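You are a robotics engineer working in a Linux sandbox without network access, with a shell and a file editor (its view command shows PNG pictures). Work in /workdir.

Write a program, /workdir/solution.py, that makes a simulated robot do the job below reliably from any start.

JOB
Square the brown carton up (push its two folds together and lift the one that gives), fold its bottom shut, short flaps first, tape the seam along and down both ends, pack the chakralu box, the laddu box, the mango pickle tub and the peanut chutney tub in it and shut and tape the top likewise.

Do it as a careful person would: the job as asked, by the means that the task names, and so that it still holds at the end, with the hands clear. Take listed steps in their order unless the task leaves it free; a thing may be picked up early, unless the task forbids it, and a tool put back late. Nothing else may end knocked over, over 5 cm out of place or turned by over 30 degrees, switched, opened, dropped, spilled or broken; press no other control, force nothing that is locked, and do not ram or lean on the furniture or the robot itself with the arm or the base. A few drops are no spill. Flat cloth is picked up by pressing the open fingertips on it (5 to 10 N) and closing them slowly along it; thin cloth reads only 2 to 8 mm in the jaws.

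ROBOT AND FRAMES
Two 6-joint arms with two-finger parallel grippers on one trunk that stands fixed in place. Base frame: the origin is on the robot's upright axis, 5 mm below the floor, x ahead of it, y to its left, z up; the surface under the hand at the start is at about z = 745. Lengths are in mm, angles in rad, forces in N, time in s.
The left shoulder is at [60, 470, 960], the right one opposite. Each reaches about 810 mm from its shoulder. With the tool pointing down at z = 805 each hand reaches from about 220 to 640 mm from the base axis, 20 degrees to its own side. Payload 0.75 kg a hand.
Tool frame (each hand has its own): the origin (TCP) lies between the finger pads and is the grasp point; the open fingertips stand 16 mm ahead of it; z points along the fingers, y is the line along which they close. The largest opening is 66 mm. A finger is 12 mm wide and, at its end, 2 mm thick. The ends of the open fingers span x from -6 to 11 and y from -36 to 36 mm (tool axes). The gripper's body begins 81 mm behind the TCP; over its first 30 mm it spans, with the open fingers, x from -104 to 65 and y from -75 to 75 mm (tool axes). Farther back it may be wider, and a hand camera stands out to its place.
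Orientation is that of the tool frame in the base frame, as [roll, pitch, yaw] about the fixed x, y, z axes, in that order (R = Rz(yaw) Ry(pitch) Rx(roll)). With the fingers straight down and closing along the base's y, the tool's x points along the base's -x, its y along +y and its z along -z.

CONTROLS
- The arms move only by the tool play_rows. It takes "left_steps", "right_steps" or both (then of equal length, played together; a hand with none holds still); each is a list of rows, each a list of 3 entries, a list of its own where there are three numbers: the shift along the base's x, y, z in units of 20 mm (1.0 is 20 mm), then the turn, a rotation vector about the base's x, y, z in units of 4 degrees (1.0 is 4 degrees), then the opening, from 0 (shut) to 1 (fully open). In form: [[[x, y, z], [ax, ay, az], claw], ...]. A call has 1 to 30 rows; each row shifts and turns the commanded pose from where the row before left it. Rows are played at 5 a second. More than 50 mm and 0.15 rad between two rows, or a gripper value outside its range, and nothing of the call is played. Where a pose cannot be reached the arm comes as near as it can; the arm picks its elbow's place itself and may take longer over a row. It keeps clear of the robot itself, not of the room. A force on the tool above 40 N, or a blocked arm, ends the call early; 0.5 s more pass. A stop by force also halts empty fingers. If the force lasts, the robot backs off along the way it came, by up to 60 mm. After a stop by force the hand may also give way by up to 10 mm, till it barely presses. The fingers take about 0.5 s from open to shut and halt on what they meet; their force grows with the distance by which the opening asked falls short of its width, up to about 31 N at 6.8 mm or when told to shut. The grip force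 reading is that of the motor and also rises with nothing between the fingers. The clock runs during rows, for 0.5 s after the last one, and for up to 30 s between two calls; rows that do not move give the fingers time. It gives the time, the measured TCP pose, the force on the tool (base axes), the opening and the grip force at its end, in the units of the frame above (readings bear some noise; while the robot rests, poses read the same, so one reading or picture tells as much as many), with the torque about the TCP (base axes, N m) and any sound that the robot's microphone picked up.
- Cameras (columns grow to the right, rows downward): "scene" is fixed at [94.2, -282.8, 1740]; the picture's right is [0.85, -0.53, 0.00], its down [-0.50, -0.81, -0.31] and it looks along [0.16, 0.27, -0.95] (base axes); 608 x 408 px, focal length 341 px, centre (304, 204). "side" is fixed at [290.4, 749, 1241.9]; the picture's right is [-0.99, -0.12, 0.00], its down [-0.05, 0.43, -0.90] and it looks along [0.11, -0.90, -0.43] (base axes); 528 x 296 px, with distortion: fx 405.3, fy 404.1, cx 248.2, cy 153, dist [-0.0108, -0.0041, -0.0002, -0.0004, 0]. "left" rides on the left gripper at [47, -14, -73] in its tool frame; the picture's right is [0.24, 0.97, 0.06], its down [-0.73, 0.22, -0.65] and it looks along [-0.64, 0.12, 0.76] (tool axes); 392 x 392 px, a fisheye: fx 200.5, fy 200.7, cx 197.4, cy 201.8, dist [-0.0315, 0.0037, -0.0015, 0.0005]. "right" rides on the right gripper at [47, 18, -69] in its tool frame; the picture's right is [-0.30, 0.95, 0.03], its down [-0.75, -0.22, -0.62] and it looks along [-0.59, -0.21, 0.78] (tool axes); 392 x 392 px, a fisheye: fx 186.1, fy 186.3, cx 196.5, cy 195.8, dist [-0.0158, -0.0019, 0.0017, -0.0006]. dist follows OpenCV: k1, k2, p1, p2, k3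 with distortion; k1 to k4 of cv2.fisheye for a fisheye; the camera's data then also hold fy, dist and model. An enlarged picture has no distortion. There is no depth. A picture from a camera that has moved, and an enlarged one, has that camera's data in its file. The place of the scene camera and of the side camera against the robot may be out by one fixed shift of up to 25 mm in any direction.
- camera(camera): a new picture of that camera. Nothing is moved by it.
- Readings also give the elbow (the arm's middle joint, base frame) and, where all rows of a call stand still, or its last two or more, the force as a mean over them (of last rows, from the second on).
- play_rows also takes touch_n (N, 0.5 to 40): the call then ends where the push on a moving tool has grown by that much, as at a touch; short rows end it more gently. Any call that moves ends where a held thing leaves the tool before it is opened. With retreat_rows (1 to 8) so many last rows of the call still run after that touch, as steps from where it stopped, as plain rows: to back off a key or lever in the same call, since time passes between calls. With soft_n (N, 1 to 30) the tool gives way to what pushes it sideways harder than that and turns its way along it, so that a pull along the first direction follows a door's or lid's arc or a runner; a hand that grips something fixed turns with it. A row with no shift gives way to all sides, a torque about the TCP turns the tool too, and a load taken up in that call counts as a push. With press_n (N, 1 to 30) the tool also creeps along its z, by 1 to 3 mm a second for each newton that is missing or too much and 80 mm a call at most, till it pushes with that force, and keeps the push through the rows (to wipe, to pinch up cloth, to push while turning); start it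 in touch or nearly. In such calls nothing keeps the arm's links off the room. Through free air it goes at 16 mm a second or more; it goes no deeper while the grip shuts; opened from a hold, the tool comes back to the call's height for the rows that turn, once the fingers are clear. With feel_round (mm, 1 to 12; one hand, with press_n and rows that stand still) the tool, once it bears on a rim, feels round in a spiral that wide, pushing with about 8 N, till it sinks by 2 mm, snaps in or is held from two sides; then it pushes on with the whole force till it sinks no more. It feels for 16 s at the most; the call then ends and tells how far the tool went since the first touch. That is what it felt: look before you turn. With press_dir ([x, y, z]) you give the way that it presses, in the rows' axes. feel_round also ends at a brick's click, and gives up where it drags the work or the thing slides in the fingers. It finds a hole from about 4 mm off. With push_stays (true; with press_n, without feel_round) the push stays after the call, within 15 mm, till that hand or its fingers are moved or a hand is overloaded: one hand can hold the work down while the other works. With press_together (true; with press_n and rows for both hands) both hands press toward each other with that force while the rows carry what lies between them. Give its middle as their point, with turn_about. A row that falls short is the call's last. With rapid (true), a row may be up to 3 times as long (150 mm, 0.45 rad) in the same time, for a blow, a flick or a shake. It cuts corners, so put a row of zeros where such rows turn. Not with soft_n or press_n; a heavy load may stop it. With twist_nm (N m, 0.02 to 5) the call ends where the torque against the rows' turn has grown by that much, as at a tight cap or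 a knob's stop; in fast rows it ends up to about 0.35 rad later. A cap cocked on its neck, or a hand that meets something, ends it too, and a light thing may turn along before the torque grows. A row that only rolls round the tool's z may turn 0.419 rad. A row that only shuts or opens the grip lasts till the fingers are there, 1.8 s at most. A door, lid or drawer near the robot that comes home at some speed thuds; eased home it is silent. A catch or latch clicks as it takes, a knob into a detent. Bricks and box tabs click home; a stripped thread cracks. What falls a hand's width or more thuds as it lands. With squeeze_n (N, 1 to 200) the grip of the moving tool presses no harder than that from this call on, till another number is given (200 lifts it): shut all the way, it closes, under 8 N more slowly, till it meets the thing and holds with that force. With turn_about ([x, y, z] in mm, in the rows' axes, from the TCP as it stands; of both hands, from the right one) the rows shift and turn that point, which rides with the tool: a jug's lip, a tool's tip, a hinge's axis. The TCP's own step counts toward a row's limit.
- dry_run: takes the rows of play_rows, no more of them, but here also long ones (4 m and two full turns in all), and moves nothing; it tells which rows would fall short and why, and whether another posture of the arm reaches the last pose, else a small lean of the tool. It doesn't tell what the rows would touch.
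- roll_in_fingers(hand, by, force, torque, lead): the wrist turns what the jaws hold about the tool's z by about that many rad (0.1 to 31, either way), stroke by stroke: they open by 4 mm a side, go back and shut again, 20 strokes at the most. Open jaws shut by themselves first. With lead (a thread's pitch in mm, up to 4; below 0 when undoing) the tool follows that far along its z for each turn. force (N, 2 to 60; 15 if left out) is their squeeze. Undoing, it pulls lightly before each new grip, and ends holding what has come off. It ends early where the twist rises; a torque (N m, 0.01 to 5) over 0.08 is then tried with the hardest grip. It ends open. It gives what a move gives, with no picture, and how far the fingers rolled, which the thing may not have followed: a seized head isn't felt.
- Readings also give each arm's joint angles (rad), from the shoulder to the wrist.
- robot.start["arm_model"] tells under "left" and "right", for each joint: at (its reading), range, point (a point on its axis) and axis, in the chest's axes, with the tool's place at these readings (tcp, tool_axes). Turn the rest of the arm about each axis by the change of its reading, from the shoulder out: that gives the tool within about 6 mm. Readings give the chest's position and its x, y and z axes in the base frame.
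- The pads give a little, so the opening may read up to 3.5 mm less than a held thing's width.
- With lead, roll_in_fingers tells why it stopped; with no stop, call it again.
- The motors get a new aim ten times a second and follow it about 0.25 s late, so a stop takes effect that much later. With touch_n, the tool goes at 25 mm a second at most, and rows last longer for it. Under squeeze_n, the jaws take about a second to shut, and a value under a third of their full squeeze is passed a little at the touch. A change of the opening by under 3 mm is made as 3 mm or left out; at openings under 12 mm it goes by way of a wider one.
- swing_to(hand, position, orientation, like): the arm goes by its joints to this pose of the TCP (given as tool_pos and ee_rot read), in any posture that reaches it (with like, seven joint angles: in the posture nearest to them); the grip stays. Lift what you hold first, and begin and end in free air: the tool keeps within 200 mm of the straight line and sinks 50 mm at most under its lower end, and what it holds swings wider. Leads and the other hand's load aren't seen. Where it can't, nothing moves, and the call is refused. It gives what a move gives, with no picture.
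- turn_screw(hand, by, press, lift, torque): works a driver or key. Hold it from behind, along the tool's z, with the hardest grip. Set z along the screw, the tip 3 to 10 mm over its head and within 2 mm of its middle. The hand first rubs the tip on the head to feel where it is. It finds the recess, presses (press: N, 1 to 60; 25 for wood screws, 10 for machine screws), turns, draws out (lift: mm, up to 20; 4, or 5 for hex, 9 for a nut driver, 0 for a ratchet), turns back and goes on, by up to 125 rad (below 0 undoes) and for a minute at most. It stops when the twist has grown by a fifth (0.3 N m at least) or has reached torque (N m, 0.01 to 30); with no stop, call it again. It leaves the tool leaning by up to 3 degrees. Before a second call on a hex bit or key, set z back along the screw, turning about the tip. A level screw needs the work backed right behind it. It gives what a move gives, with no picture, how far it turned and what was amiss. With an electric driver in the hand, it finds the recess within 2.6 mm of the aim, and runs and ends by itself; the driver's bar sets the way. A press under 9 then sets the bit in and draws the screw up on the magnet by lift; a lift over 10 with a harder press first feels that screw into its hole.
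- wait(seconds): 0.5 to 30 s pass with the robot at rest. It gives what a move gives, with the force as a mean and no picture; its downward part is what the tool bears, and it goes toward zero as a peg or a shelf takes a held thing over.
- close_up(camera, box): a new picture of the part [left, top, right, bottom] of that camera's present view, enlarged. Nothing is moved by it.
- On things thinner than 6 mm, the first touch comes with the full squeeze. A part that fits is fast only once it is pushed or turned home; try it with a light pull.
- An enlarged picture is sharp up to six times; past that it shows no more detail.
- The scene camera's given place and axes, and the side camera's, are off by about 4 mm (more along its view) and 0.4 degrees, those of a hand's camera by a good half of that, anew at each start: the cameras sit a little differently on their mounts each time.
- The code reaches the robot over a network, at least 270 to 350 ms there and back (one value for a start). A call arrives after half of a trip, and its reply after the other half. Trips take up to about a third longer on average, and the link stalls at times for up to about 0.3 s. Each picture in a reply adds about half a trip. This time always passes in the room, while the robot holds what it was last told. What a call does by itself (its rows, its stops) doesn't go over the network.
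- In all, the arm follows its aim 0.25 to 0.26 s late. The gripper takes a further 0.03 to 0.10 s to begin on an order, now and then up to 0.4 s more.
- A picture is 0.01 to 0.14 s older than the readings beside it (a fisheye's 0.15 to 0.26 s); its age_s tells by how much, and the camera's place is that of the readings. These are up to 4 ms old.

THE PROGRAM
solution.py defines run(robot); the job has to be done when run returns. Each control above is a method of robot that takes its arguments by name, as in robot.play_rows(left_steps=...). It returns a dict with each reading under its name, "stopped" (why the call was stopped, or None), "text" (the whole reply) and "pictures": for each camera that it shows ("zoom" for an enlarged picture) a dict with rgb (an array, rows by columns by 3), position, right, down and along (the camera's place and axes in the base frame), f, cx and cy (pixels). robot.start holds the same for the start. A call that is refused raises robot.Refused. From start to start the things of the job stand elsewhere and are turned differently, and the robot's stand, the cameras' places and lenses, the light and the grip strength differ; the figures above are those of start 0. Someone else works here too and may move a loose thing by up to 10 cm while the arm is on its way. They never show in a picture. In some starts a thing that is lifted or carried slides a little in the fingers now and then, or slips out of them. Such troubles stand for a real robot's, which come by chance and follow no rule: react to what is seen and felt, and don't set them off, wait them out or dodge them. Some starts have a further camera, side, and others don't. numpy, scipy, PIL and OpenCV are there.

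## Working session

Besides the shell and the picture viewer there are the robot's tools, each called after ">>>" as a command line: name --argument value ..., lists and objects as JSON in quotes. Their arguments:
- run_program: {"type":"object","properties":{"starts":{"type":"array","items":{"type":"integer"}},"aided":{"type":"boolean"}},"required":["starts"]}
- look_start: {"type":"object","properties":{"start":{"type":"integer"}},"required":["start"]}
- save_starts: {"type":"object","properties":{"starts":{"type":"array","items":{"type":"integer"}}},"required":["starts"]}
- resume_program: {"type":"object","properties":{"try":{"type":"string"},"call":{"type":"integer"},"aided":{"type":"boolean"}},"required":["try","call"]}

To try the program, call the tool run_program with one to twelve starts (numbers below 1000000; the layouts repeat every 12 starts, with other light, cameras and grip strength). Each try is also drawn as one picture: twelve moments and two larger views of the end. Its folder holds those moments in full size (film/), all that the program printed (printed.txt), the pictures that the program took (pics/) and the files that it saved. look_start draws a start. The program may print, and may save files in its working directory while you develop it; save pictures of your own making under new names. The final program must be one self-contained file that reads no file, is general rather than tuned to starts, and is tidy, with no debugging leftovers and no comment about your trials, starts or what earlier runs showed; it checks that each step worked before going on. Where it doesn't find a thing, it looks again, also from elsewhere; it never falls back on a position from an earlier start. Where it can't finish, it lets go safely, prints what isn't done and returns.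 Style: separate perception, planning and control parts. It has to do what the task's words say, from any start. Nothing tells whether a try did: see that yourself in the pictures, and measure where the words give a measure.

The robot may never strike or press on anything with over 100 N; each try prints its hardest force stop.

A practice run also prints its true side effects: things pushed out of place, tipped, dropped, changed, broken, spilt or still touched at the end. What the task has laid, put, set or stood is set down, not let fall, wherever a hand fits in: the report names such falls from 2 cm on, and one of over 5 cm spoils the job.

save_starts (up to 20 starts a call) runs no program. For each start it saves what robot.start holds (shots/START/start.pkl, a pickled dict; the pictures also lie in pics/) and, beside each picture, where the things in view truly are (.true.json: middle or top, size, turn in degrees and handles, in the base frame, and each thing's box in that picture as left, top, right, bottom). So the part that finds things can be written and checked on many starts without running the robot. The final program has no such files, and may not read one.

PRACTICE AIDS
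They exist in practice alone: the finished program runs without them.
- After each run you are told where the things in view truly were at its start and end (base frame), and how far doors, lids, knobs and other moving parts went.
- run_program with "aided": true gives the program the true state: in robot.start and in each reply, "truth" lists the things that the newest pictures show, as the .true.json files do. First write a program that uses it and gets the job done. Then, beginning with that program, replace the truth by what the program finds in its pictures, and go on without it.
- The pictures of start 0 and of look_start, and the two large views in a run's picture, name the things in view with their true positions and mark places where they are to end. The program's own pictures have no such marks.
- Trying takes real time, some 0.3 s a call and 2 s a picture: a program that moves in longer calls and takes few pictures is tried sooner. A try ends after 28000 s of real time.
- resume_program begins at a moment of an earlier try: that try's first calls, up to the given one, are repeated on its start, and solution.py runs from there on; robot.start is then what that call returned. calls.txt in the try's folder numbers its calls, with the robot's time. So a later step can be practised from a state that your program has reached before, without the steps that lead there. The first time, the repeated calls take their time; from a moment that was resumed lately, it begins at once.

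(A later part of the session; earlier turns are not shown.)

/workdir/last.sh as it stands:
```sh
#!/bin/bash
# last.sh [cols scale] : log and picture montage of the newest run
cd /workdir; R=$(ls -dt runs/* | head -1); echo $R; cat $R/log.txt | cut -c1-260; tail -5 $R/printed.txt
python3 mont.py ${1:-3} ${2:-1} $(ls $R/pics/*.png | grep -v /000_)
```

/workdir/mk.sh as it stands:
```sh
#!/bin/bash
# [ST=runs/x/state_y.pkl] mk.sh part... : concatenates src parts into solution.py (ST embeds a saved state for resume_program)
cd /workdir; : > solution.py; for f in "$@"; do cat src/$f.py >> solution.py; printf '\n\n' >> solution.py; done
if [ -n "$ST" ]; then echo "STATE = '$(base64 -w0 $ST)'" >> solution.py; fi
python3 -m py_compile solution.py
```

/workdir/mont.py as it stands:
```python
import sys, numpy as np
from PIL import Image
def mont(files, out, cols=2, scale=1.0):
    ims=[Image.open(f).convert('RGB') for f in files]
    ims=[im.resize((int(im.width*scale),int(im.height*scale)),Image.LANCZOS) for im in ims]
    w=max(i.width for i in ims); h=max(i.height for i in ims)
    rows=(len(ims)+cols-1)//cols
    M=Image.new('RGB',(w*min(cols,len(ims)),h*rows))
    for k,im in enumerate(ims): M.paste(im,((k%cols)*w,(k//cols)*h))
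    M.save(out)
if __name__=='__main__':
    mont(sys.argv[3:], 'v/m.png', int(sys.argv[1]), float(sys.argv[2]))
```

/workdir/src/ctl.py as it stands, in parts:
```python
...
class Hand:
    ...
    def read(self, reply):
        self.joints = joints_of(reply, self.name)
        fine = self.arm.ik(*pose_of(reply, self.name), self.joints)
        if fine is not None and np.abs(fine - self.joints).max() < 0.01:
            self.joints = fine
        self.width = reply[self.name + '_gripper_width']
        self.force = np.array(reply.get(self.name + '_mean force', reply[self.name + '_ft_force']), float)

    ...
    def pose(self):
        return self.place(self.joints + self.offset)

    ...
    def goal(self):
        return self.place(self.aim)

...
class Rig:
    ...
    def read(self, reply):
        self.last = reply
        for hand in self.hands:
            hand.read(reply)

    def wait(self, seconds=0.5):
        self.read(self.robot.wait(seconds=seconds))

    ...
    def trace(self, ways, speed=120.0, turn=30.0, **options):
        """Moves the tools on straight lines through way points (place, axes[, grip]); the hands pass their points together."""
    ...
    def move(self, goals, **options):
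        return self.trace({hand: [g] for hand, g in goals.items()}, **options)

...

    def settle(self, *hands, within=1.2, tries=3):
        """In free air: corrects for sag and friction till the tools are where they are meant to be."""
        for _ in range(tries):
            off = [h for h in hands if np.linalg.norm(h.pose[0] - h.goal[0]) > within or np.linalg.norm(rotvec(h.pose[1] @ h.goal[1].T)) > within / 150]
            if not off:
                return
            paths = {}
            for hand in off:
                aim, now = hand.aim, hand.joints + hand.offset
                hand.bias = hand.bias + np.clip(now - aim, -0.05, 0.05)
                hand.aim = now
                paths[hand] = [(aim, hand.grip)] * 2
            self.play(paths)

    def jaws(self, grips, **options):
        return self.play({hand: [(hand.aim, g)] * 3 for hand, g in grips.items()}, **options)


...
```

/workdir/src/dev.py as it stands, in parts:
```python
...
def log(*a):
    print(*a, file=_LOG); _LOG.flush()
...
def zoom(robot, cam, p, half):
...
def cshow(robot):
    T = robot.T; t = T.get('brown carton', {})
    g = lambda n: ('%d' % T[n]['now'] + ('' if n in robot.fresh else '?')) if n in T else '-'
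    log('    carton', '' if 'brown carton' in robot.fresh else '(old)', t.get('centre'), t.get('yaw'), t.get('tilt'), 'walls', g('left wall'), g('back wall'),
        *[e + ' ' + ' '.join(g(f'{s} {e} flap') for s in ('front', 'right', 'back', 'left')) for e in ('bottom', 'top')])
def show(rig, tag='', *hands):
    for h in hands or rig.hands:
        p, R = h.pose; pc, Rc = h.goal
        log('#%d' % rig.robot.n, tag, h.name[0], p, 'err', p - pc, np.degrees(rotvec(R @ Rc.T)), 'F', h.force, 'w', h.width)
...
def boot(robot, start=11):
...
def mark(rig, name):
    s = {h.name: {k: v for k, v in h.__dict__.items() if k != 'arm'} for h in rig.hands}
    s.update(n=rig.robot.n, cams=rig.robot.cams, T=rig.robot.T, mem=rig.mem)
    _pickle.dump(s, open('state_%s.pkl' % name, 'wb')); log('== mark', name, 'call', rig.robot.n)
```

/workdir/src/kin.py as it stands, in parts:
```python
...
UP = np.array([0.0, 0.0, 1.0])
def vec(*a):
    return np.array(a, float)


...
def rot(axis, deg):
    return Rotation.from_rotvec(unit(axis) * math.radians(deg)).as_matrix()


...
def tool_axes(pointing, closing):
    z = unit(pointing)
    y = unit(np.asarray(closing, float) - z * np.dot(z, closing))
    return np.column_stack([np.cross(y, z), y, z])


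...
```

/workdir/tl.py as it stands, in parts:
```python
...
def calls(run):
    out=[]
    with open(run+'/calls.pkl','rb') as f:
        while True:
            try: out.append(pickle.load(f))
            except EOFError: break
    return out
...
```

>>> run_program --starts '[11]' --aided true

```text
start 11: the program ran to its end; ended at 28 s after 17 calls; force stops 0; side effects: parcel left is still touched; parcel right is still touched; picture: runs/013_start11/film.png
truly, at the start (base frame, mm): brown carton middle [446.0, 51.0, 744.0], turned -79.0 degrees; chakralu box middle [569.0, 262.0, 762.0], turned -157.0 degrees; brown carton inside top [402.0, 43.0, 820.0], turned -79.0 degrees; laddu box middle [435.0, 315.0, 760.0], turned -155.0 degrees; mango pickle tub middle [531.0, -264.0, 761.0], turned -56.0 degrees; peanut chutney tub middle [350.0, -313.0, 761.0], turned -83.0 degrees; brown carton back bottom flap middle [386.0, -113.0, 753.0], turned to 0.0 degrees (shut 90.0, open 0.0); brown carton back wall middle [474.0, -96.0, 753.0], turned to 178.0 degrees (shut 90.0, open 0.0); brown carton left bottom flap middle [356.0, 70.0, 750.0], turned to 0.0 degrees (shut 90.0, open 0.0); brown carton front bottom flap middle [359.0, 35.0, 744.0], turned to 0.0 degrees (shut 90.0, open 0.0); brown carton left wall middle [440.0, 85.0, 750.0], turned to 2.0 degrees (shut 90.0, open 0.0); brown carton back top flap middle [561.0, -80.0, 753.0], turned to 0.0 degrees (shut 90.0, open 0.0); brown carton left top flap middle [523.0, 101.0, 750.0], turned to 0.0 degrees (shut 90.0, open 0.0); brown carton front top flap middle [533.0, 67.0, 744.0], turned to 0.0 degrees (shut 90.0, open 0.0); red tape gun middle [482.0, -432.0, 771.0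], turned -3.0 degrees
truly, at the end (base frame, mm): brown carton middle [445.0, 64.0, 798.0], turned -79.0 degrees; chakralu box middle [569.0, 262.0, 762.0], turned -157.0 degrees; brown carton inside top [394.0, 93.0, 864.0], turned -79.0 degrees; laddu box middle [435.0, 315.0, 760.0], turned -155.0 degrees; mango pickle tub middle [552.0, -284.0, 761.0], turned -50.0 degrees; peanut chutney tub middle [350.0, -313.0, 761.0], turned -83.0 degrees; brown carton back wall middle [470.0, -59.0, 880.0], turned to 178.0 degrees (shut 90.0, open 0.0); brown carton left wall middle [439.0, 97.0, 786.0], turned to 2.0 degrees (shut 90.0, open 0.0); brown carton back bottom flap middle [383.0, -77.0, 880.0], turned to 0.0 degrees (shut 90.0, open 0.0); brown carton back top flap middle [557.0, -42.0, 880.0], turned to 0.0 degrees (shut 90.0, open 0.0); brown carton left top flap middle [522.0, 114.0, 786.0], turned to 0.0 degrees (shut 90.0, open 0.0); brown carton left bottom flap middle [356.0, 81.0, 786.0], turned to 0.0 degrees (shut 90.0, open 0.0); brown carton front top flap middle [533.0, 82.0, 798.0], turned to -0.0 degrees (shut 90.0, open 0.0); brown carton front bottom flap middle [358.0, 47.0, 798.0], turned to 0.0 degrees (shut 90.0, open 0.0); carton leaflet middle [776.0, 136.0, 874.0], turned -88.0 degrees; red tape gun middle [482.0, -432.0, 771.0], turned -3.0 degrees
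truly, parts that move: brown carton back bottom flap turns from 90 (shut) to 0 (open) degrees: 0 at the start, 0 to 0 on the way, 0 at the end; brown carton back wall turns from 90 (shut) to 0 (open) degrees: 178 at the start, 178 to 178 on the way, 178 at the end; brown carton left bottom flap turns from 90 (shut) to 0 (open) degrees: 0 at the start, 0 to 0 on the way, 0 at the end; brown carton front bottom flap turns from 90 (shut) to 0 (open) degrees: 0 at the start, 0 to 0 on the way, 0 at the end; brown carton left wall turns from 90 (shut) to 0 (open) degrees: 2 at the start, 2 to 2 on the way, 2 at the end; brown carton back top flap turns from 90 (shut) to 0 (open) degrees: 0 at the start, 0 to 0 on the way, 0 at the end; brown carton left top flap turns from 90 (shut) to 0 (open) degrees: 0 at the start, 0 to 0 on the way, 0 at the end; brown carton front top flap turns from 90 (shut) to 0 (open) degrees: 0 at the start, 0 to 0 on the way, -0 at the end
```

```bash
cd /workdir && ./last.sh 4 0.75
```

```text
runs/013_start11
#3 down l [423.5 183.7 760.5] err [2.1 0.8 3.6] [ 0.  -0.2  0.3] F [-12.1   8.   12.7] w 65.9
#3 down r [ 495.4 -187.1  790.1] err [ 3.9  5.1 17.9] [ 1.2 -1.1 -0. ] F [-11.5  -2.8  20.5] w 64.4
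#4 squeezed l [428.6 174.7 760.5] err [5.  3.6 3.6] [-0.1 -0.3  0.2] F [-10.5  14.2  14.7] w 65.9
#4 squeezed r [ 493.9 -184.4  776.1] err [ 4.6 -4.   3.9] [ 0.1 -0.1 -1.1] F [-11.9  -9.    7.4] w 65.9
    carton  [446.0, 51.0, 744.0] -79.0 0 walls 2 178 bottom 0 - 0 0 top 0 - 0 0
#6 arc 10 l [428.8 173.2 760.5] err [5.3 2.1 3.6] [-0.1 -0.3  0.3] F [-8.3 10.7 12.2] w 65.9
#6 arc 10 r [ 490.3 -178.4  790.4] err [ 1.9 -2.4 -1.1] [-0.1 -0.1 -0.2] F [ 2.4 -0.5 -7.3] w 65.9
    carton  [445.0, 53.0, 748.0] -80.0 2 walls 2 178 bottom 0 - 0 0 top 0 - 0 0
#8 arc 20 l [428.9 173.2 760.5] err [5.4 2.1 3.6] [-0.1 -0.3  0.3] F [-8.4 10.7 10.7] w 65.9
#8 arc 20 r [ 490.7 -176.   813.9] err [ 3.3 -5.8 -1.4] [-0.3 -0.1 -0.4] F [ 0.6 -4.2 -7. ] w 65.9
    carton  [446.0, 54.0, 755.0] -80.0 6 walls 2 178 bottom 0 - 0 0 top 0 - 0 0
#10 arc 45 l [428.7 172.8 760.2] err [5.1 1.7 3.3] [-0.2 -0.3  0.4] F [-7.6  8.1  9.9] w 65.9
#10 arc 45 r [ 484.6 -142.9  865.7] err [ 3.  -4.1 -1.5] [-0.3 -0.2  0.1] F [ 1.  -2.9 -7.1] w 65.9
    carton  [446.0, 58.0, 778.0] -79.0 18 walls 2 178 bottom 0 - 0 0 top 0 - 0 0
#12 arc 75 l [428.7 172.5 760.2] err [5.1 1.4 3.3] [-0.2 -0.3  0.3] F [-6.9  8.1 10.7] w 65.9
#12 arc 75 r [471.2 -78.5 905.1] err [ 1.3 -1.8  0. ] [-0.2 -0.1  0.1] F [-13.6  -9.5  -1.7] w 65.9
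    carton  [445.0, 68.0, 802.0] -78.0 32 walls 2 178 bottom 0 - 0 0 top 0 - 0 0
#14 arc 90 l [429.7 173.5 759.9] err [6.1 2.4 3. ] [-0.2  0.1  1.1] F [-8.7 10.8 12.1] w 65.9
#14 arc 90 r [485.8 -63.4 924.1] err [ 22.7 -22.9  13.3] [-0.3 -1.9 -1.6] F [-10.1 -27.2  10.3] w 66.2
    carton  [449.0, 72.0, 807.0] -76.0 36 walls 2 178 bottom 0 - 0 0 top 0 - 0 0
== mark sq call 15
#16 back l [428.6 171.4 760.6] err [5.  0.3 3.7] [-0.4 -0.1  0.5] F [-6.3  7.   9.7] w 65.9
#16 back r [474.6 -98.5 909.2] err [ 0.4  0.9 -1.5] [ 0.2 -0.1 -0.2] F [16.  11.1 -1.5] w 65.9
    carton  [445.0, 64.0, 798.0] -79.0 30 walls 2 178 bottom 0 - 0 0 top 0 - 0 0
```

View /workdir/v/m.png

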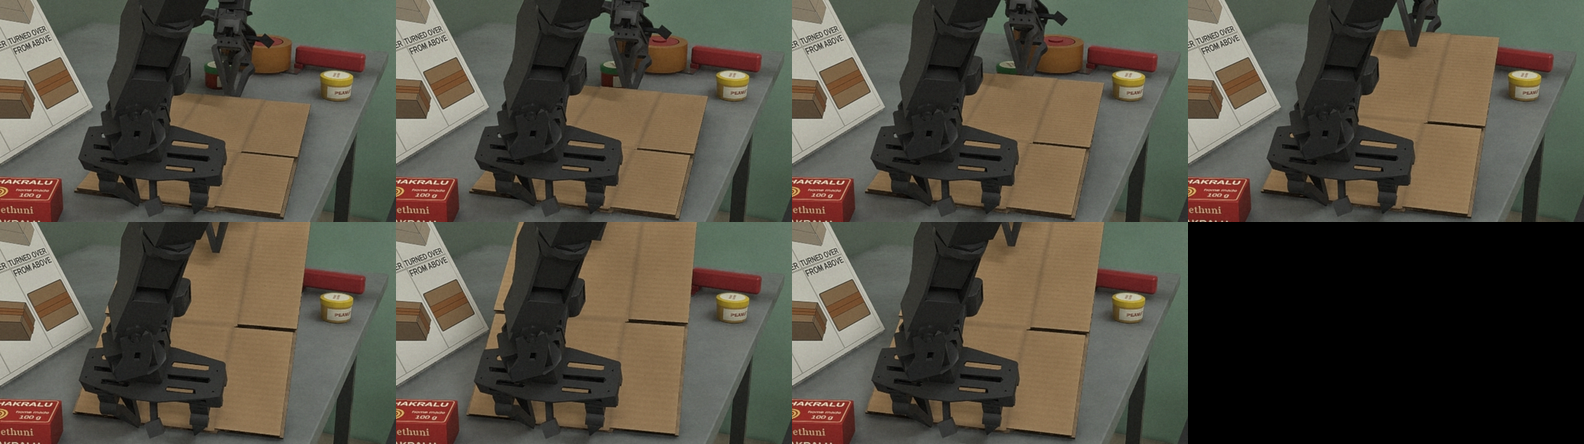

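```bash
cd /workdir && cat > src/e1.py <<'EOF'
def run(robot):
    robot, rig = boot(robot); L, Rt = rig.hands
    F = rot(UP, -79.4); o = vec(446, 51, 741.8); u, v = F[:, 0], F[:, 1]
    def tip(pu, pz, lean, side, grip=1.0):
        d = -side * u * math.sin(math.radians(lean)) - UP * math.cos(math.radians(lean))
        R = tool_axes(d, v if side < 0 else -v)
        return o + u * pu + UP * pz - d * 16, R, grip
    def look(tag):
        show(rig, tag); zoom(robot, 'side', o + u * 150 + 30 * UP, 120); cshow(robot)
    rig.move({L: tip(-125, 80, 15, -1), Rt: tip(270, 80, 15, 1)}); rig.settle(L, Rt)
    rig.move({L: tip(-125, 2, 15, -1), Rt: tip(270, 2, 15, 1)}, speed=60); show(rig, 'down')
    mark(rig, 'down')
    for s in (5, 15):
        rig.move({L: tip(-113 + s, 2, 15, -1), Rt: tip(263 - s, 2, 15, 1)}, speed=20); look('squeezed')
    def arc(t):
        t = math.radians(t)
        return tip(110 + 150 * math.cos(t) + 3 - 15 * math.cos(t) ** 4, 150 * math.sin(t) - 3 - 10 * math.sin(t), 15, 1)
    last = 2
    for t in (8, 15, 30, 50):
        rig.trace({Rt: [arc(a) for a in np.linspace(last, t, 6)[1:]]}, speed=40); last = t; look('arc %d' % t)
EOF
./mk.sh kin cam model ctl dev e1
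```

```text
(no output)
```

>>> run_program --starts '[11]' --aided true

```text
start 11: the program ran to its end; ended at 26 s after 17 calls; force stops 0; side effects: parcel is still touched; parcel right is still touched; parcel left is still touched; picture: runs/014_start11/film.png
truly, at the start (base frame, mm): brown carton middle [446.0, 51.0, 744.0], turned -79.0 degrees; chakralu box middle [569.0, 262.0, 762.0], turned -157.0 degrees; brown carton inside top [402.0, 43.0, 820.0], turned -79.0 degrees; laddu box middle [435.0, 315.0, 760.0], turned -155.0 degrees; mango pickle tub middle [531.0, -264.0, 761.0], turned -56.0 degrees; peanut chutney tub middle [350.0, -313.0, 761.0], turned -83.0 degrees; brown carton back bottom flap middle [386.0, -113.0, 753.0], turned to 0.0 degrees (shut 90.0, open 0.0); brown carton back wall middle [474.0, -96.0, 753.0], turned to 178.0 degrees (shut 90.0, open 0.0); brown carton left bottom flap middle [356.0, 70.0, 750.0], turned to 0.0 degrees (shut 90.0, open 0.0); brown carton front bottom flap middle [359.0, 35.0, 744.0], turned to 0.0 degrees (shut 90.0, open 0.0); brown carton left wall middle [440.0, 85.0, 750.0], turned to 2.0 degrees (shut 90.0, open 0.0); brown carton back top flap middle [561.0, -80.0, 753.0], turned to 0.0 degrees (shut 90.0, open 0.0); brown carton left top flap middle [523.0, 101.0, 750.0], turned to 0.0 degrees (shut 90.0, open 0.0); brown carton front top flap middle [533.0, 67.0, 744.0], turned to 0.0 degrees (shut 90.0, open 0.0); red tape gun middle [482.0, -432.0, 771.0], turned -3.0 degrees
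truly, at the end (base frame, mm): brown carton middle [454.0, 52.0, 774.0], turned -78.0 degrees; chakralu box middle [569.0, 262.0, 762.0], turned -157.0 degrees; brown carton inside top [406.0, 64.0, 848.0], turned -78.0 degrees; laddu box middle [435.0, 315.0, 760.0], turned -155.0 degrees; mango pickle tub middle [531.0, -264.0, 761.0], turned -56.0 degrees; peanut chutney tub middle [350.0, -313.0, 761.0], turned -83.0 degrees; brown carton left wall middle [447.0, 87.0, 770.0], turned to 2.0 degrees (shut 90.0, open 0.0); brown carton right wall middle [491.0, -121.0, 828.0], turned to 2.0 degrees (shut 90.0, open 0.0); brown carton left top flap middle [530.0, 104.0, 770.0], turned to 0.0 degrees (shut 90.0, open 0.0); brown carton left bottom flap middle [363.0, 69.0, 770.0], turned to 0.0 degrees (shut 90.0, open 0.0); brown carton right top flap middle [574.0, -104.0, 828.0], turned to -0.0 degrees (shut 90.0, open 0.0); brown carton back wall middle [483.0, -86.0, 824.0], turned to 178.0 degrees (shut 90.0, open 0.0); brown carton right bottom flap middle [407.0, -139.0, 828.0], turned to -0.0 degrees (shut 90.0, open 0.0); brown carton front top flap middle [541.0, 70.0, 774.0], turned to 0.0 degrees (shut 90.0, open 0.0); brown carton front bottom flap middle [367.0, 34.0, 774.0], turned to 0.0 degrees (shut 90.0, open 0.0); brown carton back top flap middle [570.0, -68.0, 824.0], turned to 0.0 degrees (shut 90.0, open 0.0)
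truly, parts that move: brown carton back bottom flap turns from 90 (shut) to 0 (open) degrees: 0 at the start, 0 to 0 on the way, 0 at the end; brown carton back wall turns from 90 (shut) to 0 (open) degrees: 178 at the start, 178 to 178 on the way, 178 at the end; brown carton left bottom flap turns from 90 (shut) to 0 (open) degrees: 0 at the start, 0 to 0 on the way, 0 at the end; brown carton front bottom flap turns from 90 (shut) to 0 (open) degrees: 0 at the start, 0 to 0 on the way, 0 at the end; brown carton left wall turns from 90 (shut) to 0 (open) degrees: 2 at the start, 2 to 2 on the way, 2 at the end; brown carton back top flap turns from 90 (shut) to 0 (open) degrees: 0 at the start, 0 to 0 on the way, 0 at the end; brown carton left top flap turns from 90 (shut) to 0 (open) degrees: 0 at the start, 0 to 0 on the way, 0 at the end; brown carton front top flap turns from 90 (shut) to 0 (open) degrees: 0 at the start, 0 to 0 on the way, 0 at the end
```

```bash
cd /workdir && ./last.sh 3 0.8
```

```text
runs/014_start11
#5 down l [421.9 176.3 760. ] err [-0.4 -1.6  0.8] [-0.2 -0.4 -0.2] F [ 1.  -1.4  3.9] w 65.9
#5 down r [ 497.2 -218.1  762.2] err [0.8 0.4 3. ] [ 0.1 -0.1 -0.1] F [-0.3  0.   9.9] w 65.9
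== mark down call 5
#6 squeezed l [424.6 162.1 760. ] err [-0.8  0.9  0.8] [ 0.1  0.1 -0.2] F [-9.7  8.9  3.8] w 65.9
#6 squeezed r [ 499.5 -213.   762.5] err [ 5.3 -6.3  3.3] [-0.2 -0.5 -0.2] F [-11.9 -13.2   9. ] w 65.9
    carton  [447.0, 48.0, 744.0] -79.0 0 walls 2 178 bottom 0 - 0 0 top 0 - 0 0
#8 squeezed l [428.2 161.5 759.5] err [ 1.  10.1  0.2] [ 1.   0.3 -0.5] F [-16.4  21.7  11.3] w 65.9
#8 squeezed r [ 501.  -213.5  762.3] err [  8.6 -16.7   3.1] [-0.8 -0.5 -0.4] F [-12.8 -19.9  10.2] w 65.9
    carton  [450.0, 47.0, 744.0] -80.0 0 walls 2 178 bottom 0 - 0 0 top 0 - 0 0
#10 arc 8 l [428.7 161.2 759.6] err [1.5 9.8 0.3] [ 0.9  0.3 -0.5] F [-13.8  19.3  10.1] w 65.9
#10 arc 8 r [ 501.8 -213.4  770.7] err [  9.5 -17.4  -3. ] [-1.1 -0.4 -0.4] F [  0.3 -11.9  -7.4] w 65.9
    carton  [450.0, 47.0, 746.0] -80.0 1 walls 2 178 bottom 0 - 0 0 top 0 - 0 0
#12 arc 15 l [428.9 161.2 759.5] err [1.7 9.8 0.2] [ 0.9  0.3 -0.3] F [-14.5  20.5  10.5] w 65.9
#12 arc 15 r [ 501.6 -212.2  787.7] err [  9.8 -18.5  -2.7] [-1.2 -0.3 -0.3] F [  1.1 -12.3  -6.7] w 65.9
    carton  [450.0, 47.0, 751.0] -80.0 4 walls 2 178 bottom 0 - 0 0 top 0 - 0 0
#14 arc 30 l [429.2 161.5 759.4] err [ 2.  10.1  0.1] [ 1.   0.3 -0.1] F [-15.7  21.6  13.7] w 65.9
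#14 arc 30 r [ 502.5 -207.7  822. ] err [ 12.6 -24.2  -2.2] [-1.6 -0.4 -0.3] F [  2.  -14.6  -5.3] w 65.9
    carton  [451.0, 48.0, 761.0] -79.0 9 walls 2 178 bottom 0 - 0 0 top 0 - 0 0
#16 arc 50 l [430.  162.5 759.6] err [ 2.8 11.1  0.3] [1.  0.7 1.2] F [-12.3  21.   11.6] w 65.9
#16 arc 50 r [ 509.1 -197.   863.7] err [ 24.3 -40.6   2.2] [-2.3 -1.5 -0.4] F [  1.9 -25.7  -1.3] w 65.9
    carton  [454.0, 52.0, 774.0] -78.0 16 walls 2 178 bottom 0 - 0 0 top 0 - 0 0
```

View /workdir/v/m.png

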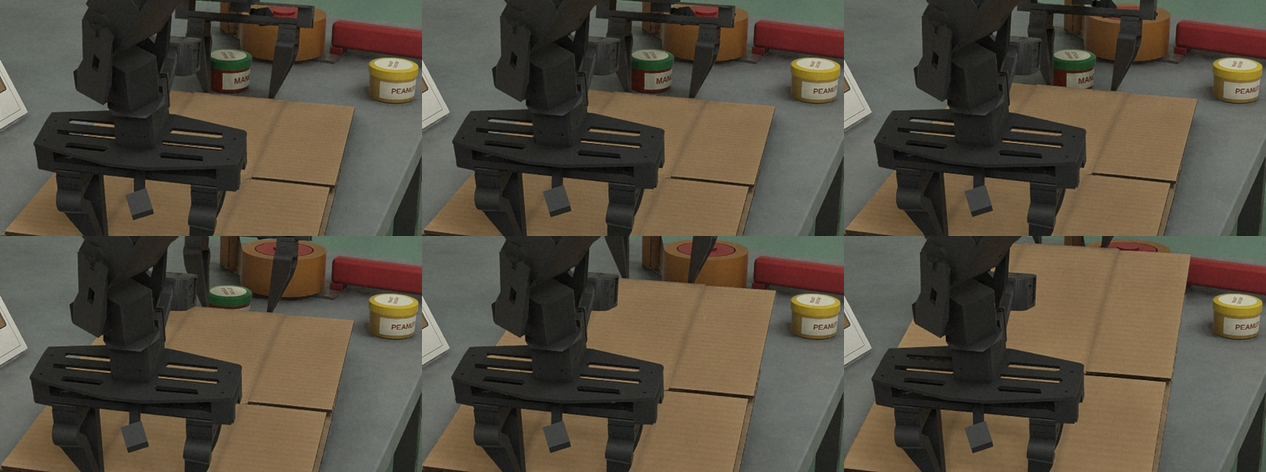

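```bash
cd /workdir && cat > src/e1.py <<'EOF'
def run(robot):
    robot, rig = boot(robot); L, Rt = rig.hands
    F = rot(UP, -79.4); o = vec(446, 51, 741.8); u, v = F[:, 0], F[:, 1]
    dz = {-1: 0, 1: 0}
    def tip(pu, pz, side, lean=30):
        d = -side * u * math.sin(math.radians(lean)) - UP * math.cos(math.radians(lean))
        R = tool_axes(d, -u)
        return o + u * pu - 25 * v + UP * (pz + dz[side]) - d * 16, R, 0.0
    def look(tag):
        show(rig, tag); zoom(robot, 'side', o + u * 100 + 30 * UP, 150); cshow(robot); log(robot.T['left wall']['now'])
    rig.move({L: tip(-120, 80, -1), Rt: tip(268, 80, 1)}); rig.settle(L, Rt)
    rig.move({L: tip(-120, 15, -1), Rt: tip(268, 15, 1)}, speed=60)
    rig.move({L: tip(-120, -5, -1), Rt: tip(268, -5, 1)}, speed=20); show(rig, 'down')
    dz[-1] = L.pose[0][2] - L.goal[0][2] - 5; dz[1] = Rt.pose[0][2] - Rt.goal[0][2] - 5; log(dz)
    rig.move({L: tip(-120, 2.5, -1), Rt: tip(268, 7.5, 1)}, speed=20); rig.settle(L, Rt, within=0.6); show(rig, 'level')
    zoom(robot, 'side', o - u * 112 - 25 * v + 5 * UP, 40)
    rig.move({L: tip(-108, 2.5, -1), Rt: tip(258, 7.5, 1)}, speed=20); look('touch')
    zoom(robot, 'side', o - u * 112 - 25 * v + 5 * UP, 40)
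    for s, z in ((15, 12), (22, 20), (30, 30)):
        rig.move({L: tip(-112 + s, 2.5, -1), Rt: tip(262 - s, z, 1)}, speed=20); look('squeezed')
        if robot.T['left wall']['now'] > 5: break
    def arc(t):
        t = math.radians(t)
        return tip(110 + 150 * math.cos(t) + 3 - 22 * math.cos(t) ** 4, 150 * math.sin(t) + 3, 1)
    if robot.T['left wall']['now'] > 5:
      last = 15
      for t in (30, 50):
        rig.trace({Rt: [arc(a) for a in np.linspace(last, t, 6)[1:]]}, speed=40); last = t; look('arc %d' % t)
EOF
./mk.sh kin cam model ctl dev e1
```

```text
(no output)
```

>>> run_program --starts '[11]' --aided true

```text
start 11: the program ran to its end; ended at 21 s after 17 calls; force stops 1, the hardest at 40 N; side effects: parcel is still touched; parcel right is still touched; parcel left is still touched; picture: runs/015_start11/film.png
truly, at the start (base frame, mm): brown carton middle [446.0, 51.0, 744.0], turned -79.0 degrees; chakralu box middle [569.0, 262.0, 762.0], turned -157.0 degrees; brown carton inside top [402.0, 43.0, 820.0], turned -79.0 degrees; laddu box middle [435.0, 315.0, 760.0], turned -155.0 degrees; mango pickle tub middle [531.0, -264.0, 761.0], turned -56.0 degrees; peanut chutney tub middle [350.0, -313.0, 761.0], turned -83.0 degrees; brown carton back bottom flap middle [386.0, -113.0, 753.0], turned to 0.0 degrees (shut 90.0, open 0.0); brown carton back wall middle [474.0, -96.0, 753.0], turned to 178.0 degrees (shut 90.0, open 0.0); brown carton left bottom flap middle [356.0, 70.0, 750.0], turned to 0.0 degrees (shut 90.0, open 0.0); brown carton front bottom flap middle [359.0, 35.0, 744.0], turned to 0.0 degrees (shut 90.0, open 0.0); brown carton left wall middle [440.0, 85.0, 750.0], turned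 to 2.0 degrees (shut 90.0, open 0.0); brown carton back top flap middle [561.0, -80.0, 753.0], turned to 0.0 degrees (shut 90.0, open 0.0); brown carton left top flap middle [523.0, 101.0, 750.0], turned to 0.0 degrees (shut 90.0, open 0.0); brown carton front top flap middle [533.0, 67.0, 744.0], turned to 0.0 degrees (shut 90.0, open 0.0); red tape gun middle [482.0, -432.0, 771.0], turned -3.0 degrees
truly, at the end (base frame, mm): brown carton middle [458.0, 45.0, 748.0], turned -80.0 degrees; chakralu box middle [569.0, 262.0, 762.0], turned -157.0 degrees; brown carton inside top [413.0, 40.0, 824.0], turned -80.0 degrees; laddu box middle [435.0, 315.0, 760.0], turned -155.0 degrees; mango pickle tub middle [531.0, -264.0, 761.0], turned -56.0 degrees; peanut chutney tub middle [350.0, -313.0, 761.0], turned -83.0 degrees; brown carton left wall middle [451.0, 80.0, 753.0], turned to 2.0 degrees (shut 90.0, open 0.0); brown carton right bottom flap middle [408.0, -152.0, 757.0], turned to -0.0 degrees (shut 90.0, open 0.0); brown carton left bottom flap middle [368.0, 65.0, 753.0], turned to 0.0 degrees (shut 90.0, open 0.0); brown carton back wall middle [485.0, -102.0, 762.0], turned to 178.0 degrees (shut 90.0, open 0.0); brown carton back bottom flap middle [397.0, -118.0, 762.0], turned to 0.0 degrees (shut 90.0, open 0.0); brown carton front bottom flap middle [370.0, 29.0, 748.0], turned to 0.3 degrees (shut 90.0, open 0.0); brown carton left top flap middle [535.0, 95.0, 753.0], turned to 0.0 degrees (shut 90.0, open 0.0); brown carton front top flap middle [545.0, 61.0, 748.0], turned to 0.0 degrees (shut 90.0, open 0.0); brown carton back top flap middle [572.0, -86.0, 763.0], turned to 0.0 degrees (shut 90.0, open 0.0); red tape gun middle [482.0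, -432.0, 771.0], turned -3.0 degrees
truly, parts that move: brown carton back bottom flap turns from 90 (shut) to 0 (open) degrees: 0 at the start, 0 to 0 on the way, 0 at the end; brown carton back wall turns from 90 (shut) to 0 (open) degrees: 178 at the start, 178 to 178 on the way, 178 at the end; brown carton left bottom flap turns from 90 (shut) to 0 (open) degrees: 0 at the start, 0 to 0 on the way, 0 at the end; brown carton front bottom flap turns from 90 (shut) to 0 (open) degrees: 0 at the start, 0 to 0.3 on the way, 0.3 at the end; brown carton left wall turns from 90 (shut) to 0 (open) degrees: 2 at the start, 2 to 2 on the way, 2 at the end; brown carton back top flap turns from 90 (shut) to 0 (open) degrees: 0 at the start, 0 to 0 on the way, 0 at the end; brown carton left top flap turns from 90 (shut) to 0 (open) degrees: 0 at the start, 0 to 0 on the way, 0 at the end; brown carton front top flap turns from 90 (shut) to 0 (open) degrees: 0 at the start, 0 to 0 on the way, 0 at the end
```

```bash
cd /workdir && ./last.sh 3 0.8
```

```text
runs/015_start11
#3 down l [399.8 172.3 756. ] err [1.9 0.1 5.3] [-0.2 -0.4 -0.2] F [-15.2  11.5  17.9] w 0.0
#3 down r [ 474.9 -224.9  758.6] err [2.7 0.  8. ] [ 0.4 -0.1  0.1] F [-12.7  -8.8  17.7] w 0.0
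{-1: np.float64(0.34686302053853524), 1: np.float64(2.963927896709606)}
#7 level l [398.  173.2 758.2] err [ 0.1  1.  -0.3] [ 0.2 -0.  -0.1] F [-0.9 -0.2 -3.6] w 0.0
#7 level r [ 472.7 -226.3  763.2] err [ 0.5 -1.4 -2.9] [-0.2  0.5 -0.6] F [2.  2.  2.4] w 0.0
#9 touch l [399.4 163.4 756.3] err [-0.7  2.9 -2.2] [ 0.4  0.1 -0.2] F [-10.    8.8   6. ] w 0.0
#9 touch r [ 472.6 -217.4  762.9] err [ 2.2 -2.3 -3.2] [-0.2  0.4 -0.8] F [-10.6  -6.1   5.4] w 0.0
    carton  [446.0, 51.0, 744.0] -79.0 0 walls 2 178 bottom 0 - 0 0 top 0 - 0 0
2.0
#12 squeezed l [406.2 159.7 756.2] err [ 4.1 10.1 -2.3] [0.7 0.  0.4] F [-13.2  21.2  13.2] w 0.0
#12 squeezed r [ 474.6 -220.2  762.4] err [  6.2 -16.   -8.2] [-1.2 -0.1 -1. ] F [  1.1 -11.7  -6.5] w 0.0
    carton  [452.0, 47.0, 744.0] -80.0 0 walls 2 178 bottom 0 - 0 0 top 0 - 0 0
2.0
#14 squeezed l [409.6 158.1 756.2] err [ 6.2 15.3 -2.3] [0.8 0.1 1. ] F [-13.9  27.4  14.3] w 0.0
#14 squeezed r [ 477.2 -221.7  770.4] err [ 10.1 -24.3  -8.2] [-1.7 -0.3 -1.7] F [  1.7 -18.3  -8.1] w 0.0
    carton  [455.0, 46.0, 747.0] -80.0 1 walls 2 178 bottom 0 - 0 0 top 0 - 0 0
2.0
#16 play_rows stops so far: 1, the hardest at 40 N | stopped in row 4 (left hand): the force on the tool passed its limit at 40 N (the readings are from after the stop); the commanded pose is now the measured one
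#16 squeezed l [411.3 156.6 756.4] err [0. 0. 0.] [0. 0. 0.] F [-1.   1.   2.6] w 0.0
#16 squeezed r [ 479.7 -222.6  775.2] err [0. 0. 0.] [0. 0. 0.] F [-4.7 -1.7  0.7] w 0.0
    carton  [458.0, 45.0, 748.0] -80.0 2 walls 2 178 bottom 0 - 0 0 top 0 - 0 0
2.0
```

View /workdir/v/m.png

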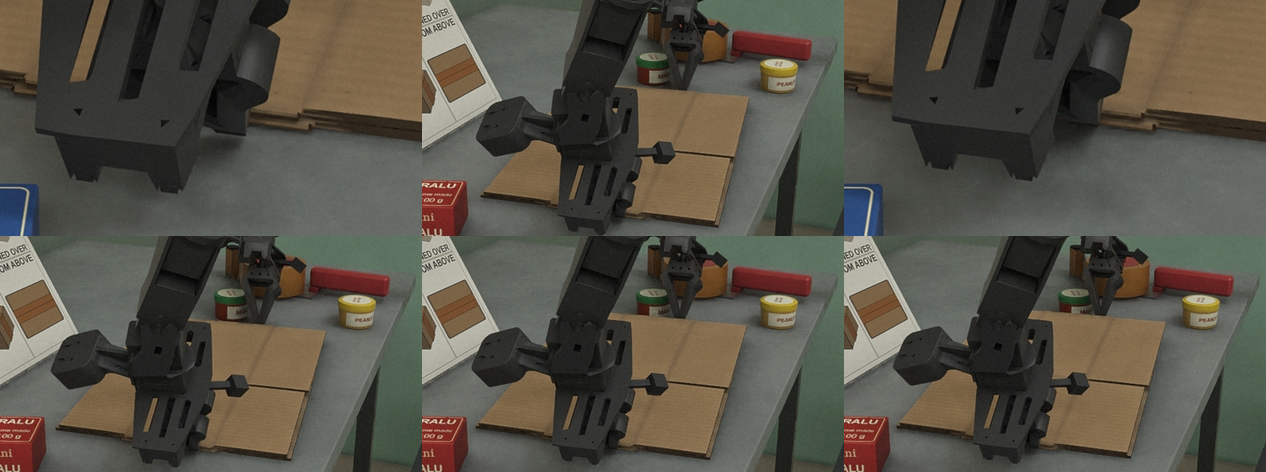

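```bash
cd /workdir && cat tl.py fr.py; python3 - <<'EOF'
from tl import *
C=calls('runs/015_start11')
for n,name,kw,d in C[:9]:
    if name=='play_rows':
        print(n,len(kw.get('right_steps',[])),np.round(np.sum([r[0] for r in kw.get('right_steps',[[[0,0,0]]])],0)*20,1),d['right_tool_pos'],np.round(np.degrees(d['right_joint angles']),2), d['t'])
EOF
```

```text
import sys, json, pickle, glob, os
for _f in ('kin','cam'): exec(open(f'/workdir/src/{_f}.py').read())
from PIL import Image
np.set_printoptions(precision=1,suppress=True,linewidth=200)
def loadpic(f):
    d=json.load(open(f[:-4]+'.json')); d['rgb']=np.array(Image.open(f).convert('RGB')); return View(d)
def calls(run):
    out=[]
    with open(run+'/calls.pkl','rb') as f:
        while True:
            try: out.append(pickle.load(f))
            except EOFError: break
    return out
def ortho(v,o,ex,ey,xr,yr,s=4,grid=10):
    xs=np.arange(xr[0],xr[1],1/s); ys=np.arange(yr[1],yr[0],-1/s)
    P=o+xs[None,:,None]*ex+ys[:,None,None]*ey
    uv=v.project(P).astype(np.float32)-0.5
    im=cv2.remap(v.rgb,uv[...,0],uv[...,1],cv2.INTER_CUBIC)
    im=np.clip(im*1.6,0,255).astype(np.uint8)
    if grid:
        for x in range(int(np.ceil(xr[0]/grid))*grid,xr[1],grid):
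            for y in range(int(np.ceil(yr[0]/grid))*grid,yr[1],grid):
                cv2.circle(im,(int((x-xr[0])*s),int((yr[1]-y)*s)),2 if x%50==0 and y%50==0 else 0,(0,255,255),-1)
            if x%50==0: cv2.putText(im,str(x),(int((x-xr[0])*s),12),0,0.4,(255,255,0))
        for y in range(int(np.ceil(yr[0]/50))*50,yr[1],50): cv2.putText(im,str(y),(0,int((yr[1]-y)*s)),0,0.4,(255,255,0))
    return im
def save(im,f='v/m.png'): Image.fromarray(im).save('/workdir/'+f)
def lastrun(k=1): return sorted(glob.glob('/workdir/runs/*'),key=lambda p:int(os.path.basename(p).split('_')[0]))[-k]
from tl import *
exec(open('cal2.py').read().split('for (run,h)')[0])
np.set_printoptions(precision=2)
for f in sorted(glob.glob('runs/008*/fr.pkl')):
    D=pickle.load(open(f,'rb')); s=calls(os.path.dirname(f))[0][3]
    for h in HANDS:
        A=Arm(h); d=[x for x in D if x[0]==h]; X=[];Y=[]
        W=np.diag([1,1,1,200,200,200.])
        for x in d:
            q=x[1]; J=A.jacobian(q); e=J@(x[2]+x[3])/2; E=np.eye(6); E[3:,3:]=A.fk(q)[1]*math.radians(1)
            X.append(W@np.hstack([E,J*np.radians(grav(A,q))])); Y.append(W@e)
        X=np.vstack(X);Y=np.hstack(Y); c=np.linalg.lstsq(X,Y,rcond=None)[0]
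        q0=joints_of(s,h); R0=pose_of(s,h)[1]; e0=A.jacobian(q0)@np.radians(grav(A,q0)*c[6:])
        print(f[5:16],h[0],'res',np.std((X@c-Y).reshape(-1,6),0).round(1),'d',c[:3],'E',c[3:6],np.degrees(rotvec(R0.T@tool_axes((0,0,-1),(0,1,0)))),'sag',c[7:],'e0',e0[:3],np.degrees(R0.T@e0[3:]))
for i in range(12):
    s=pickle.load(open(f'shots/{i}/start.pkl','rb')); print(s['left_ee_rot'],s['right_ee_rot'],end=';')
1 10 [ 147.5  -86.8 -163.4] [470.3, -225.2, 832.8] [ 18.9  32.9   0.   92.3  35.9  57.3 -14. ] 2.8
2 6 [ -2.4  -1.2 -68.1] [468.3, -226.3, 767.1] [ 18.9  40.7   0.   93.2  39.5  50.8 -20.2] 4.9
3 5 [  4.    1.4 -17.4] [471.5, -225.0, 756.1] [ 18.7  42.5   0.   92.4  40.8  49.9 -22.2] 6.8
4 4 [ 0.1  0.  31.9] [469.6, -226.4, 762.9] [ 18.8  41.3   0.   93.1  40.1  50.3 -21.3] 8.4
5 2 [-1.3  3.8  1.2] [467.7, -224.5, 764.1] [ 19.1  41.    0.   93.3  39.9  50.3 -20.6] 9.6
6 2 [  1.1  -2.  -11.8] [470.0, -223.4, 766.7] [ 19.1  41.    0.   92.7  39.8  50.6 -21.1] 10.9
7 2 [ -5.7  -4.5 -12.1] [469.4, -226.5, 760.7] [ 18.8  41.6   0.   93.   39.9  50.2 -20.4] 12.2
```

```bash
cd /workdir && python3 - <<'EOF'
s=open('src/ctl.py').read()
a=s.index('    def settle'); b=s.index('    def jaws')
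s=s[:a]+'''    def arrive(self, goals, within=1.0, tries=3, **options):
        """In free air: moves to the goals, and makes the same move again, corrected, till the tools do get there."""
        start = {hand: hand.goal for hand in goals}
        self.move(goals, **options)
        for _ in range(tries - 1):
            off = [h for h in goals if np.linalg.norm(h.pose[0] - h.goal[0]) > within]
            if not off:
                return
            for hand in off:
                hand.bias = hand.bias + np.clip(hand.joints + hand.offset - hand.aim, -0.03, 0.03)
            self.trace({hand: [start[hand], start[hand], goals[hand]] for hand in off}, **options)

'''+s[b:]
open('src/ctl.py','w').write(s)
EOF
cat > src/e1.py <<'EOF'
def run(robot):
    robot, rig = boot(robot); L, Rt = rig.hands
    F = rot(UP, -79.4); o = vec(446, 51, 741.8); u, v = F[:, 0], F[:, 1]
    dz = {-1: 0.35, 1: 2.96}
    def tip(pu, pz, side, lean=30):
        d = -side * u * math.sin(math.radians(lean)) - UP * math.cos(math.radians(lean))
        R = tool_axes(d, -u)
        return o + u * pu - 25 * v * (side > 0) + UP * (pz + dz[side]) - d * 16, R, 0.0
    def where(tag):
        log(tag, *[(F.T @ (h.pose[0] + 16 * h.pose[1][:, 2] - o) - UP * dz[s], h.force) for h, s in ((L, -1), (Rt, 1))])
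    def look(tag):
        where(tag); zoom(robot, 'side', o + u * 100 + 30 * UP, 150); cshow(robot); log(robot.T['left wall']['now'])
    rig.move({L: tip(-128, 80, -1), Rt: tip(274, 80, 1)})
    for zl, zr in ((1.5, 7.5), (1.5, 9), (3, 6.5)):
        rig.move({L: tip(-128, zl, -1), Rt: tip(274, zr, 1)}, speed=60)
        rig.arrive({L: tip(-116, zl, -1), Rt: tip(265, zr, 1)}, speed=20, within=0.5); where('level')
        rig.move({L: tip(-108, zl, -1), Rt: tip(255, zr, 1)}, speed=20); where('touch')
        rig.move({L: tip(-95, zl, -1), Rt: tip(232, zr + 12, 1)}, speed=20); look('squeezed')
        if robot.T['left wall']['now'] > 3: break
        rig.move({L: tip(-110, zl, -1), Rt: tip(260, zr, 1)}, speed=20)
        c = robot.T['brown carton']['centre']; o[:2] = c[:2]
EOF
./mk.sh kin cam model ctl dev e1
```

```text
(no output)
```

>>> run_program --starts '[11]' --aided true

```text
start 11: the program ran to its end; ended at 15 s after 8 calls; force stops 0; side effects: parcel is still touched; parcel right is still touched; parcel back is still touched; parcel left is still touched; picture: runs/016_start11/film.png
truly, at the start (base frame, mm): brown carton middle [446.0, 51.0, 744.0], turned -79.0 degrees; chakralu box middle [569.0, 262.0, 762.0], turned -157.0 degrees; brown carton inside top [402.0, 43.0, 820.0], turned -79.0 degrees; laddu box middle [435.0, 315.0, 760.0], turned -155.0 degrees; mango pickle tub middle [531.0, -264.0, 761.0], turned -56.0 degrees; peanut chutney tub middle [350.0, -313.0, 761.0], turned -83.0 degrees; brown carton back bottom flap middle [386.0, -113.0, 753.0], turned to 0.0 degrees (shut 90.0, open 0.0); brown carton back wall middle [474.0, -96.0, 753.0], turned to 178.0 degrees (shut 90.0, open 0.0); brown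 carton left bottom flap middle [356.0, 70.0, 750.0], turned to 0.0 degrees (shut 90.0, open 0.0); brown carton front bottom flap middle [359.0, 35.0, 744.0], turned to 0.0 degrees (shut 90.0, open 0.0); brown carton left wall middle [440.0, 85.0, 750.0], turned to 2.0 degrees (shut 90.0, open 0.0); brown carton back top flap middle [561.0, -80.0, 753.0], turned to 0.0 degrees (shut 90.0, open 0.0); brown carton left top flap middle [523.0, 101.0, 750.0], turned to 0.0 degrees (shut 90.0, open 0.0); brown carton front top flap middle [533.0, 67.0, 744.0], turned to 0.0 degrees (shut 90.0, open 0.0); red tape gun middle [482.0, -432.0, 771.0], turned -3.0 degrees
truly, at the end (base frame, mm): brown carton middle [454.0, 51.0, 744.0], turned -80.0 degrees; chakralu box middle [569.0, 262.0, 762.0], turned -157.0 degrees; brown carton inside top [410.0, 43.0, 820.0], turned -80.0 degrees; laddu box middle [435.0, 315.0, 760.0], turned -155.0 degrees; mango pickle tub middle [531.0, -264.0, 761.0], turned -56.0 degrees; peanut chutney tub middle [350.0, -313.0, 761.0], turned -83.0 degrees; brown carton left wall middle [448.0, 86.0, 754.0], turned to 4.7 degrees (shut 90.0, open 0.0); brown carton right bottom flap middle [403.0, -146.0, 750.0], turned to -0.0 degrees (shut 90.0, open 0.0); brown carton left top flap middle [532.0, 101.0, 754.0], turned to 0.0 degrees (shut 90.0, open 0.0); brown carton left bottom flap middle [364.0, 71.0, 754.0], turned to 0.0 degrees (shut 90.0, open 0.0); brown carton back wall middle [481.0, -96.0, 760.0], turned to 175.3 degrees (shut 90.0, open 0.0); brown carton back bottom flap middle [393.0, -112.0, 760.0], turned to 0.0 degrees (shut 90.0, open 0.0); brown carton front top flap middle [542.0, 66.0, 744.0], turned to 0.0 degrees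 (shut 90.0, open 0.0); brown carton front bottom flap middle [367.0, 35.0, 744.0], turned to 0.1 degrees (shut 90.0, open 0.0); brown carton back top flap middle [568.0, -81.0, 760.0], turned to 0.0 degrees (shut 90.0, open 0.0); red tape gun middle [482.0, -432.0, 771.0], turned -3.0 degrees
truly, parts that move: brown carton back bottom flap turns from 90 (shut) to 0 (open) degrees: 0 at the start, 0 to 0 on the way, 0 at the end; brown carton back wall turns from 90 (shut) to 0 (open) degrees: 178 at the start, 175.3 to 178 on the way, 175.3 at the end; brown carton left bottom flap turns from 90 (shut) to 0 (open) degrees: 0 at the start, 0 to 0 on the way, 0 at the end; brown carton front bottom flap turns from 90 (shut) to 0 (open) degrees: 0 at the start, 0 to 0.1 on the way, 0.1 at the end; brown carton left wall turns from 90 (shut) to 0 (open) degrees: 2 at the start, 2 to 4.7 on the way, 4.7 at the end; brown carton back top flap turns from 90 (shut) to 0 (open) degrees: 0 at the start, 0 to 0 on the way, 0 at the end; brown carton left top flap turns from 90 (shut) to 0 (open) degrees: 0 at the start, 0 to 0 on the way, 0 at the end; brown carton front top flap turns from 90 (shut) to 0 (open) degrees: 0 at the start, 0 to 0 on the way, 0 at the end
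```

```bash
cd /workdir && ./last.sh 3 0.8
```

```text
runs/016_start11
level (array([-116.1,   -0.4,    1.5]), array([-8.8,  6.3,  4.3])) (array([265.1, -25.9,   7. ]), array([-8.4, -3.9,  3.3]))
touch (array([-111.3,    1. ,    0.3]), array([-10.7,  10.1,   5.1])) (array([259.9, -24.2,   7.8]), array([-9.5, -8.5,  4.8]))
squeezed (array([-108.2,    8.8,   -0. ]), array([-14.2,  25.4,  13.4])) (array([261.7, -19.1,  13.9]), array([  0.5, -19.3,  -8. ]))
    carton  [454.0, 51.0, 744.0] -80.0 0 walls 4 175 bottom 0 - 0 0 top 0 - 0 0
4.7
```

```bash
cd /workdir
cat > src/e1.py <<'EOF'
def run(robot):
    robot, rig = boot(robot); L, Rt = rig.hands
    F = rot(UP, -79.4); o = vec(446, 51, 741.8); u, v = F[:, 0], F[:, 1]
    dz = {-1: 0.35, 1: 2.96}
    def tip(pu, pz, side, lean=30):
        d = -side * u * math.sin(math.radians(lean)) - UP * math.cos(math.radians(lean))
        R = tool_axes(d, -u)
        return o + u * pu - 15 * v + UP * (pz + dz[side]) - d * 16, R, 0.0
    def where(tag):
        log(tag, *[x for h, s in ((L, -1), (Rt, 1)) for x in (F.T @ (h.pose[0] + 16 * h.pose[1][:, 2] - o) - UP * dz[s], h.force)])
    def look(tag):
        where(tag); zoom(robot, 'side', o + u * 50 + 70 * UP, 170); cshow(robot)
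    rig.move({L: tip(-128, 80, -1), Rt: tip(274, 80, 1)})
    zl, zr = 2, 7.5
    rig.move({L: tip(-128, zl, -1), Rt: tip(274, zr, 1)}, speed=60)
    rig.arrive({L: tip(-116, zl, -1), Rt: tip(265, zr, 1)}, speed=20, within=0.5); where('level')
    rig.move({L: tip(-108, zl, -1), Rt: tip(255, zr, 1)}, speed=20); where('touch')
    rig.move({L: tip(-95, zl, -1), Rt: tip(232, zr + 12, 1)}, speed=20); look('squeezed')
    def arc(t):
        s = np.interp(t, [5, 20, 50, 80], [28, 12, 6, 0]); a = math.radians(t)
        return tip(110 + 150 * math.cos(a) + 1.5 - s, 150 * math.sin(a) + 2, 1)
    def stop(t):
        return tip(-111 + np.interp(t, [5, 20, 50, 80], [16, 6, 2, 0]), zl, -1, np.interp(t, [40, 80], [30, 45]))
    last = 7
    for t in (20, 50, 75, 90):
        ts = np.linspace(last, t, 6)[1:]
        rig.trace({Rt: [arc(a) for a in ts], L: [stop(a) for a in ts]}, speed=40); last = t; look('arc %d' % t)
    mark(rig, 'sq')
    p, R, g = arc(90)
    rig.move({Rt: (p + u * 30 - UP * 5, R)}, speed=20); look('back')
    rig.move({Rt: (p + u * 70 - UP * 20, R)}, speed=20); look('back')
    rig.wait(10); look('later')
EOF
./mk.sh kin cam model ctl dev e1
```

```text
(no output)
```

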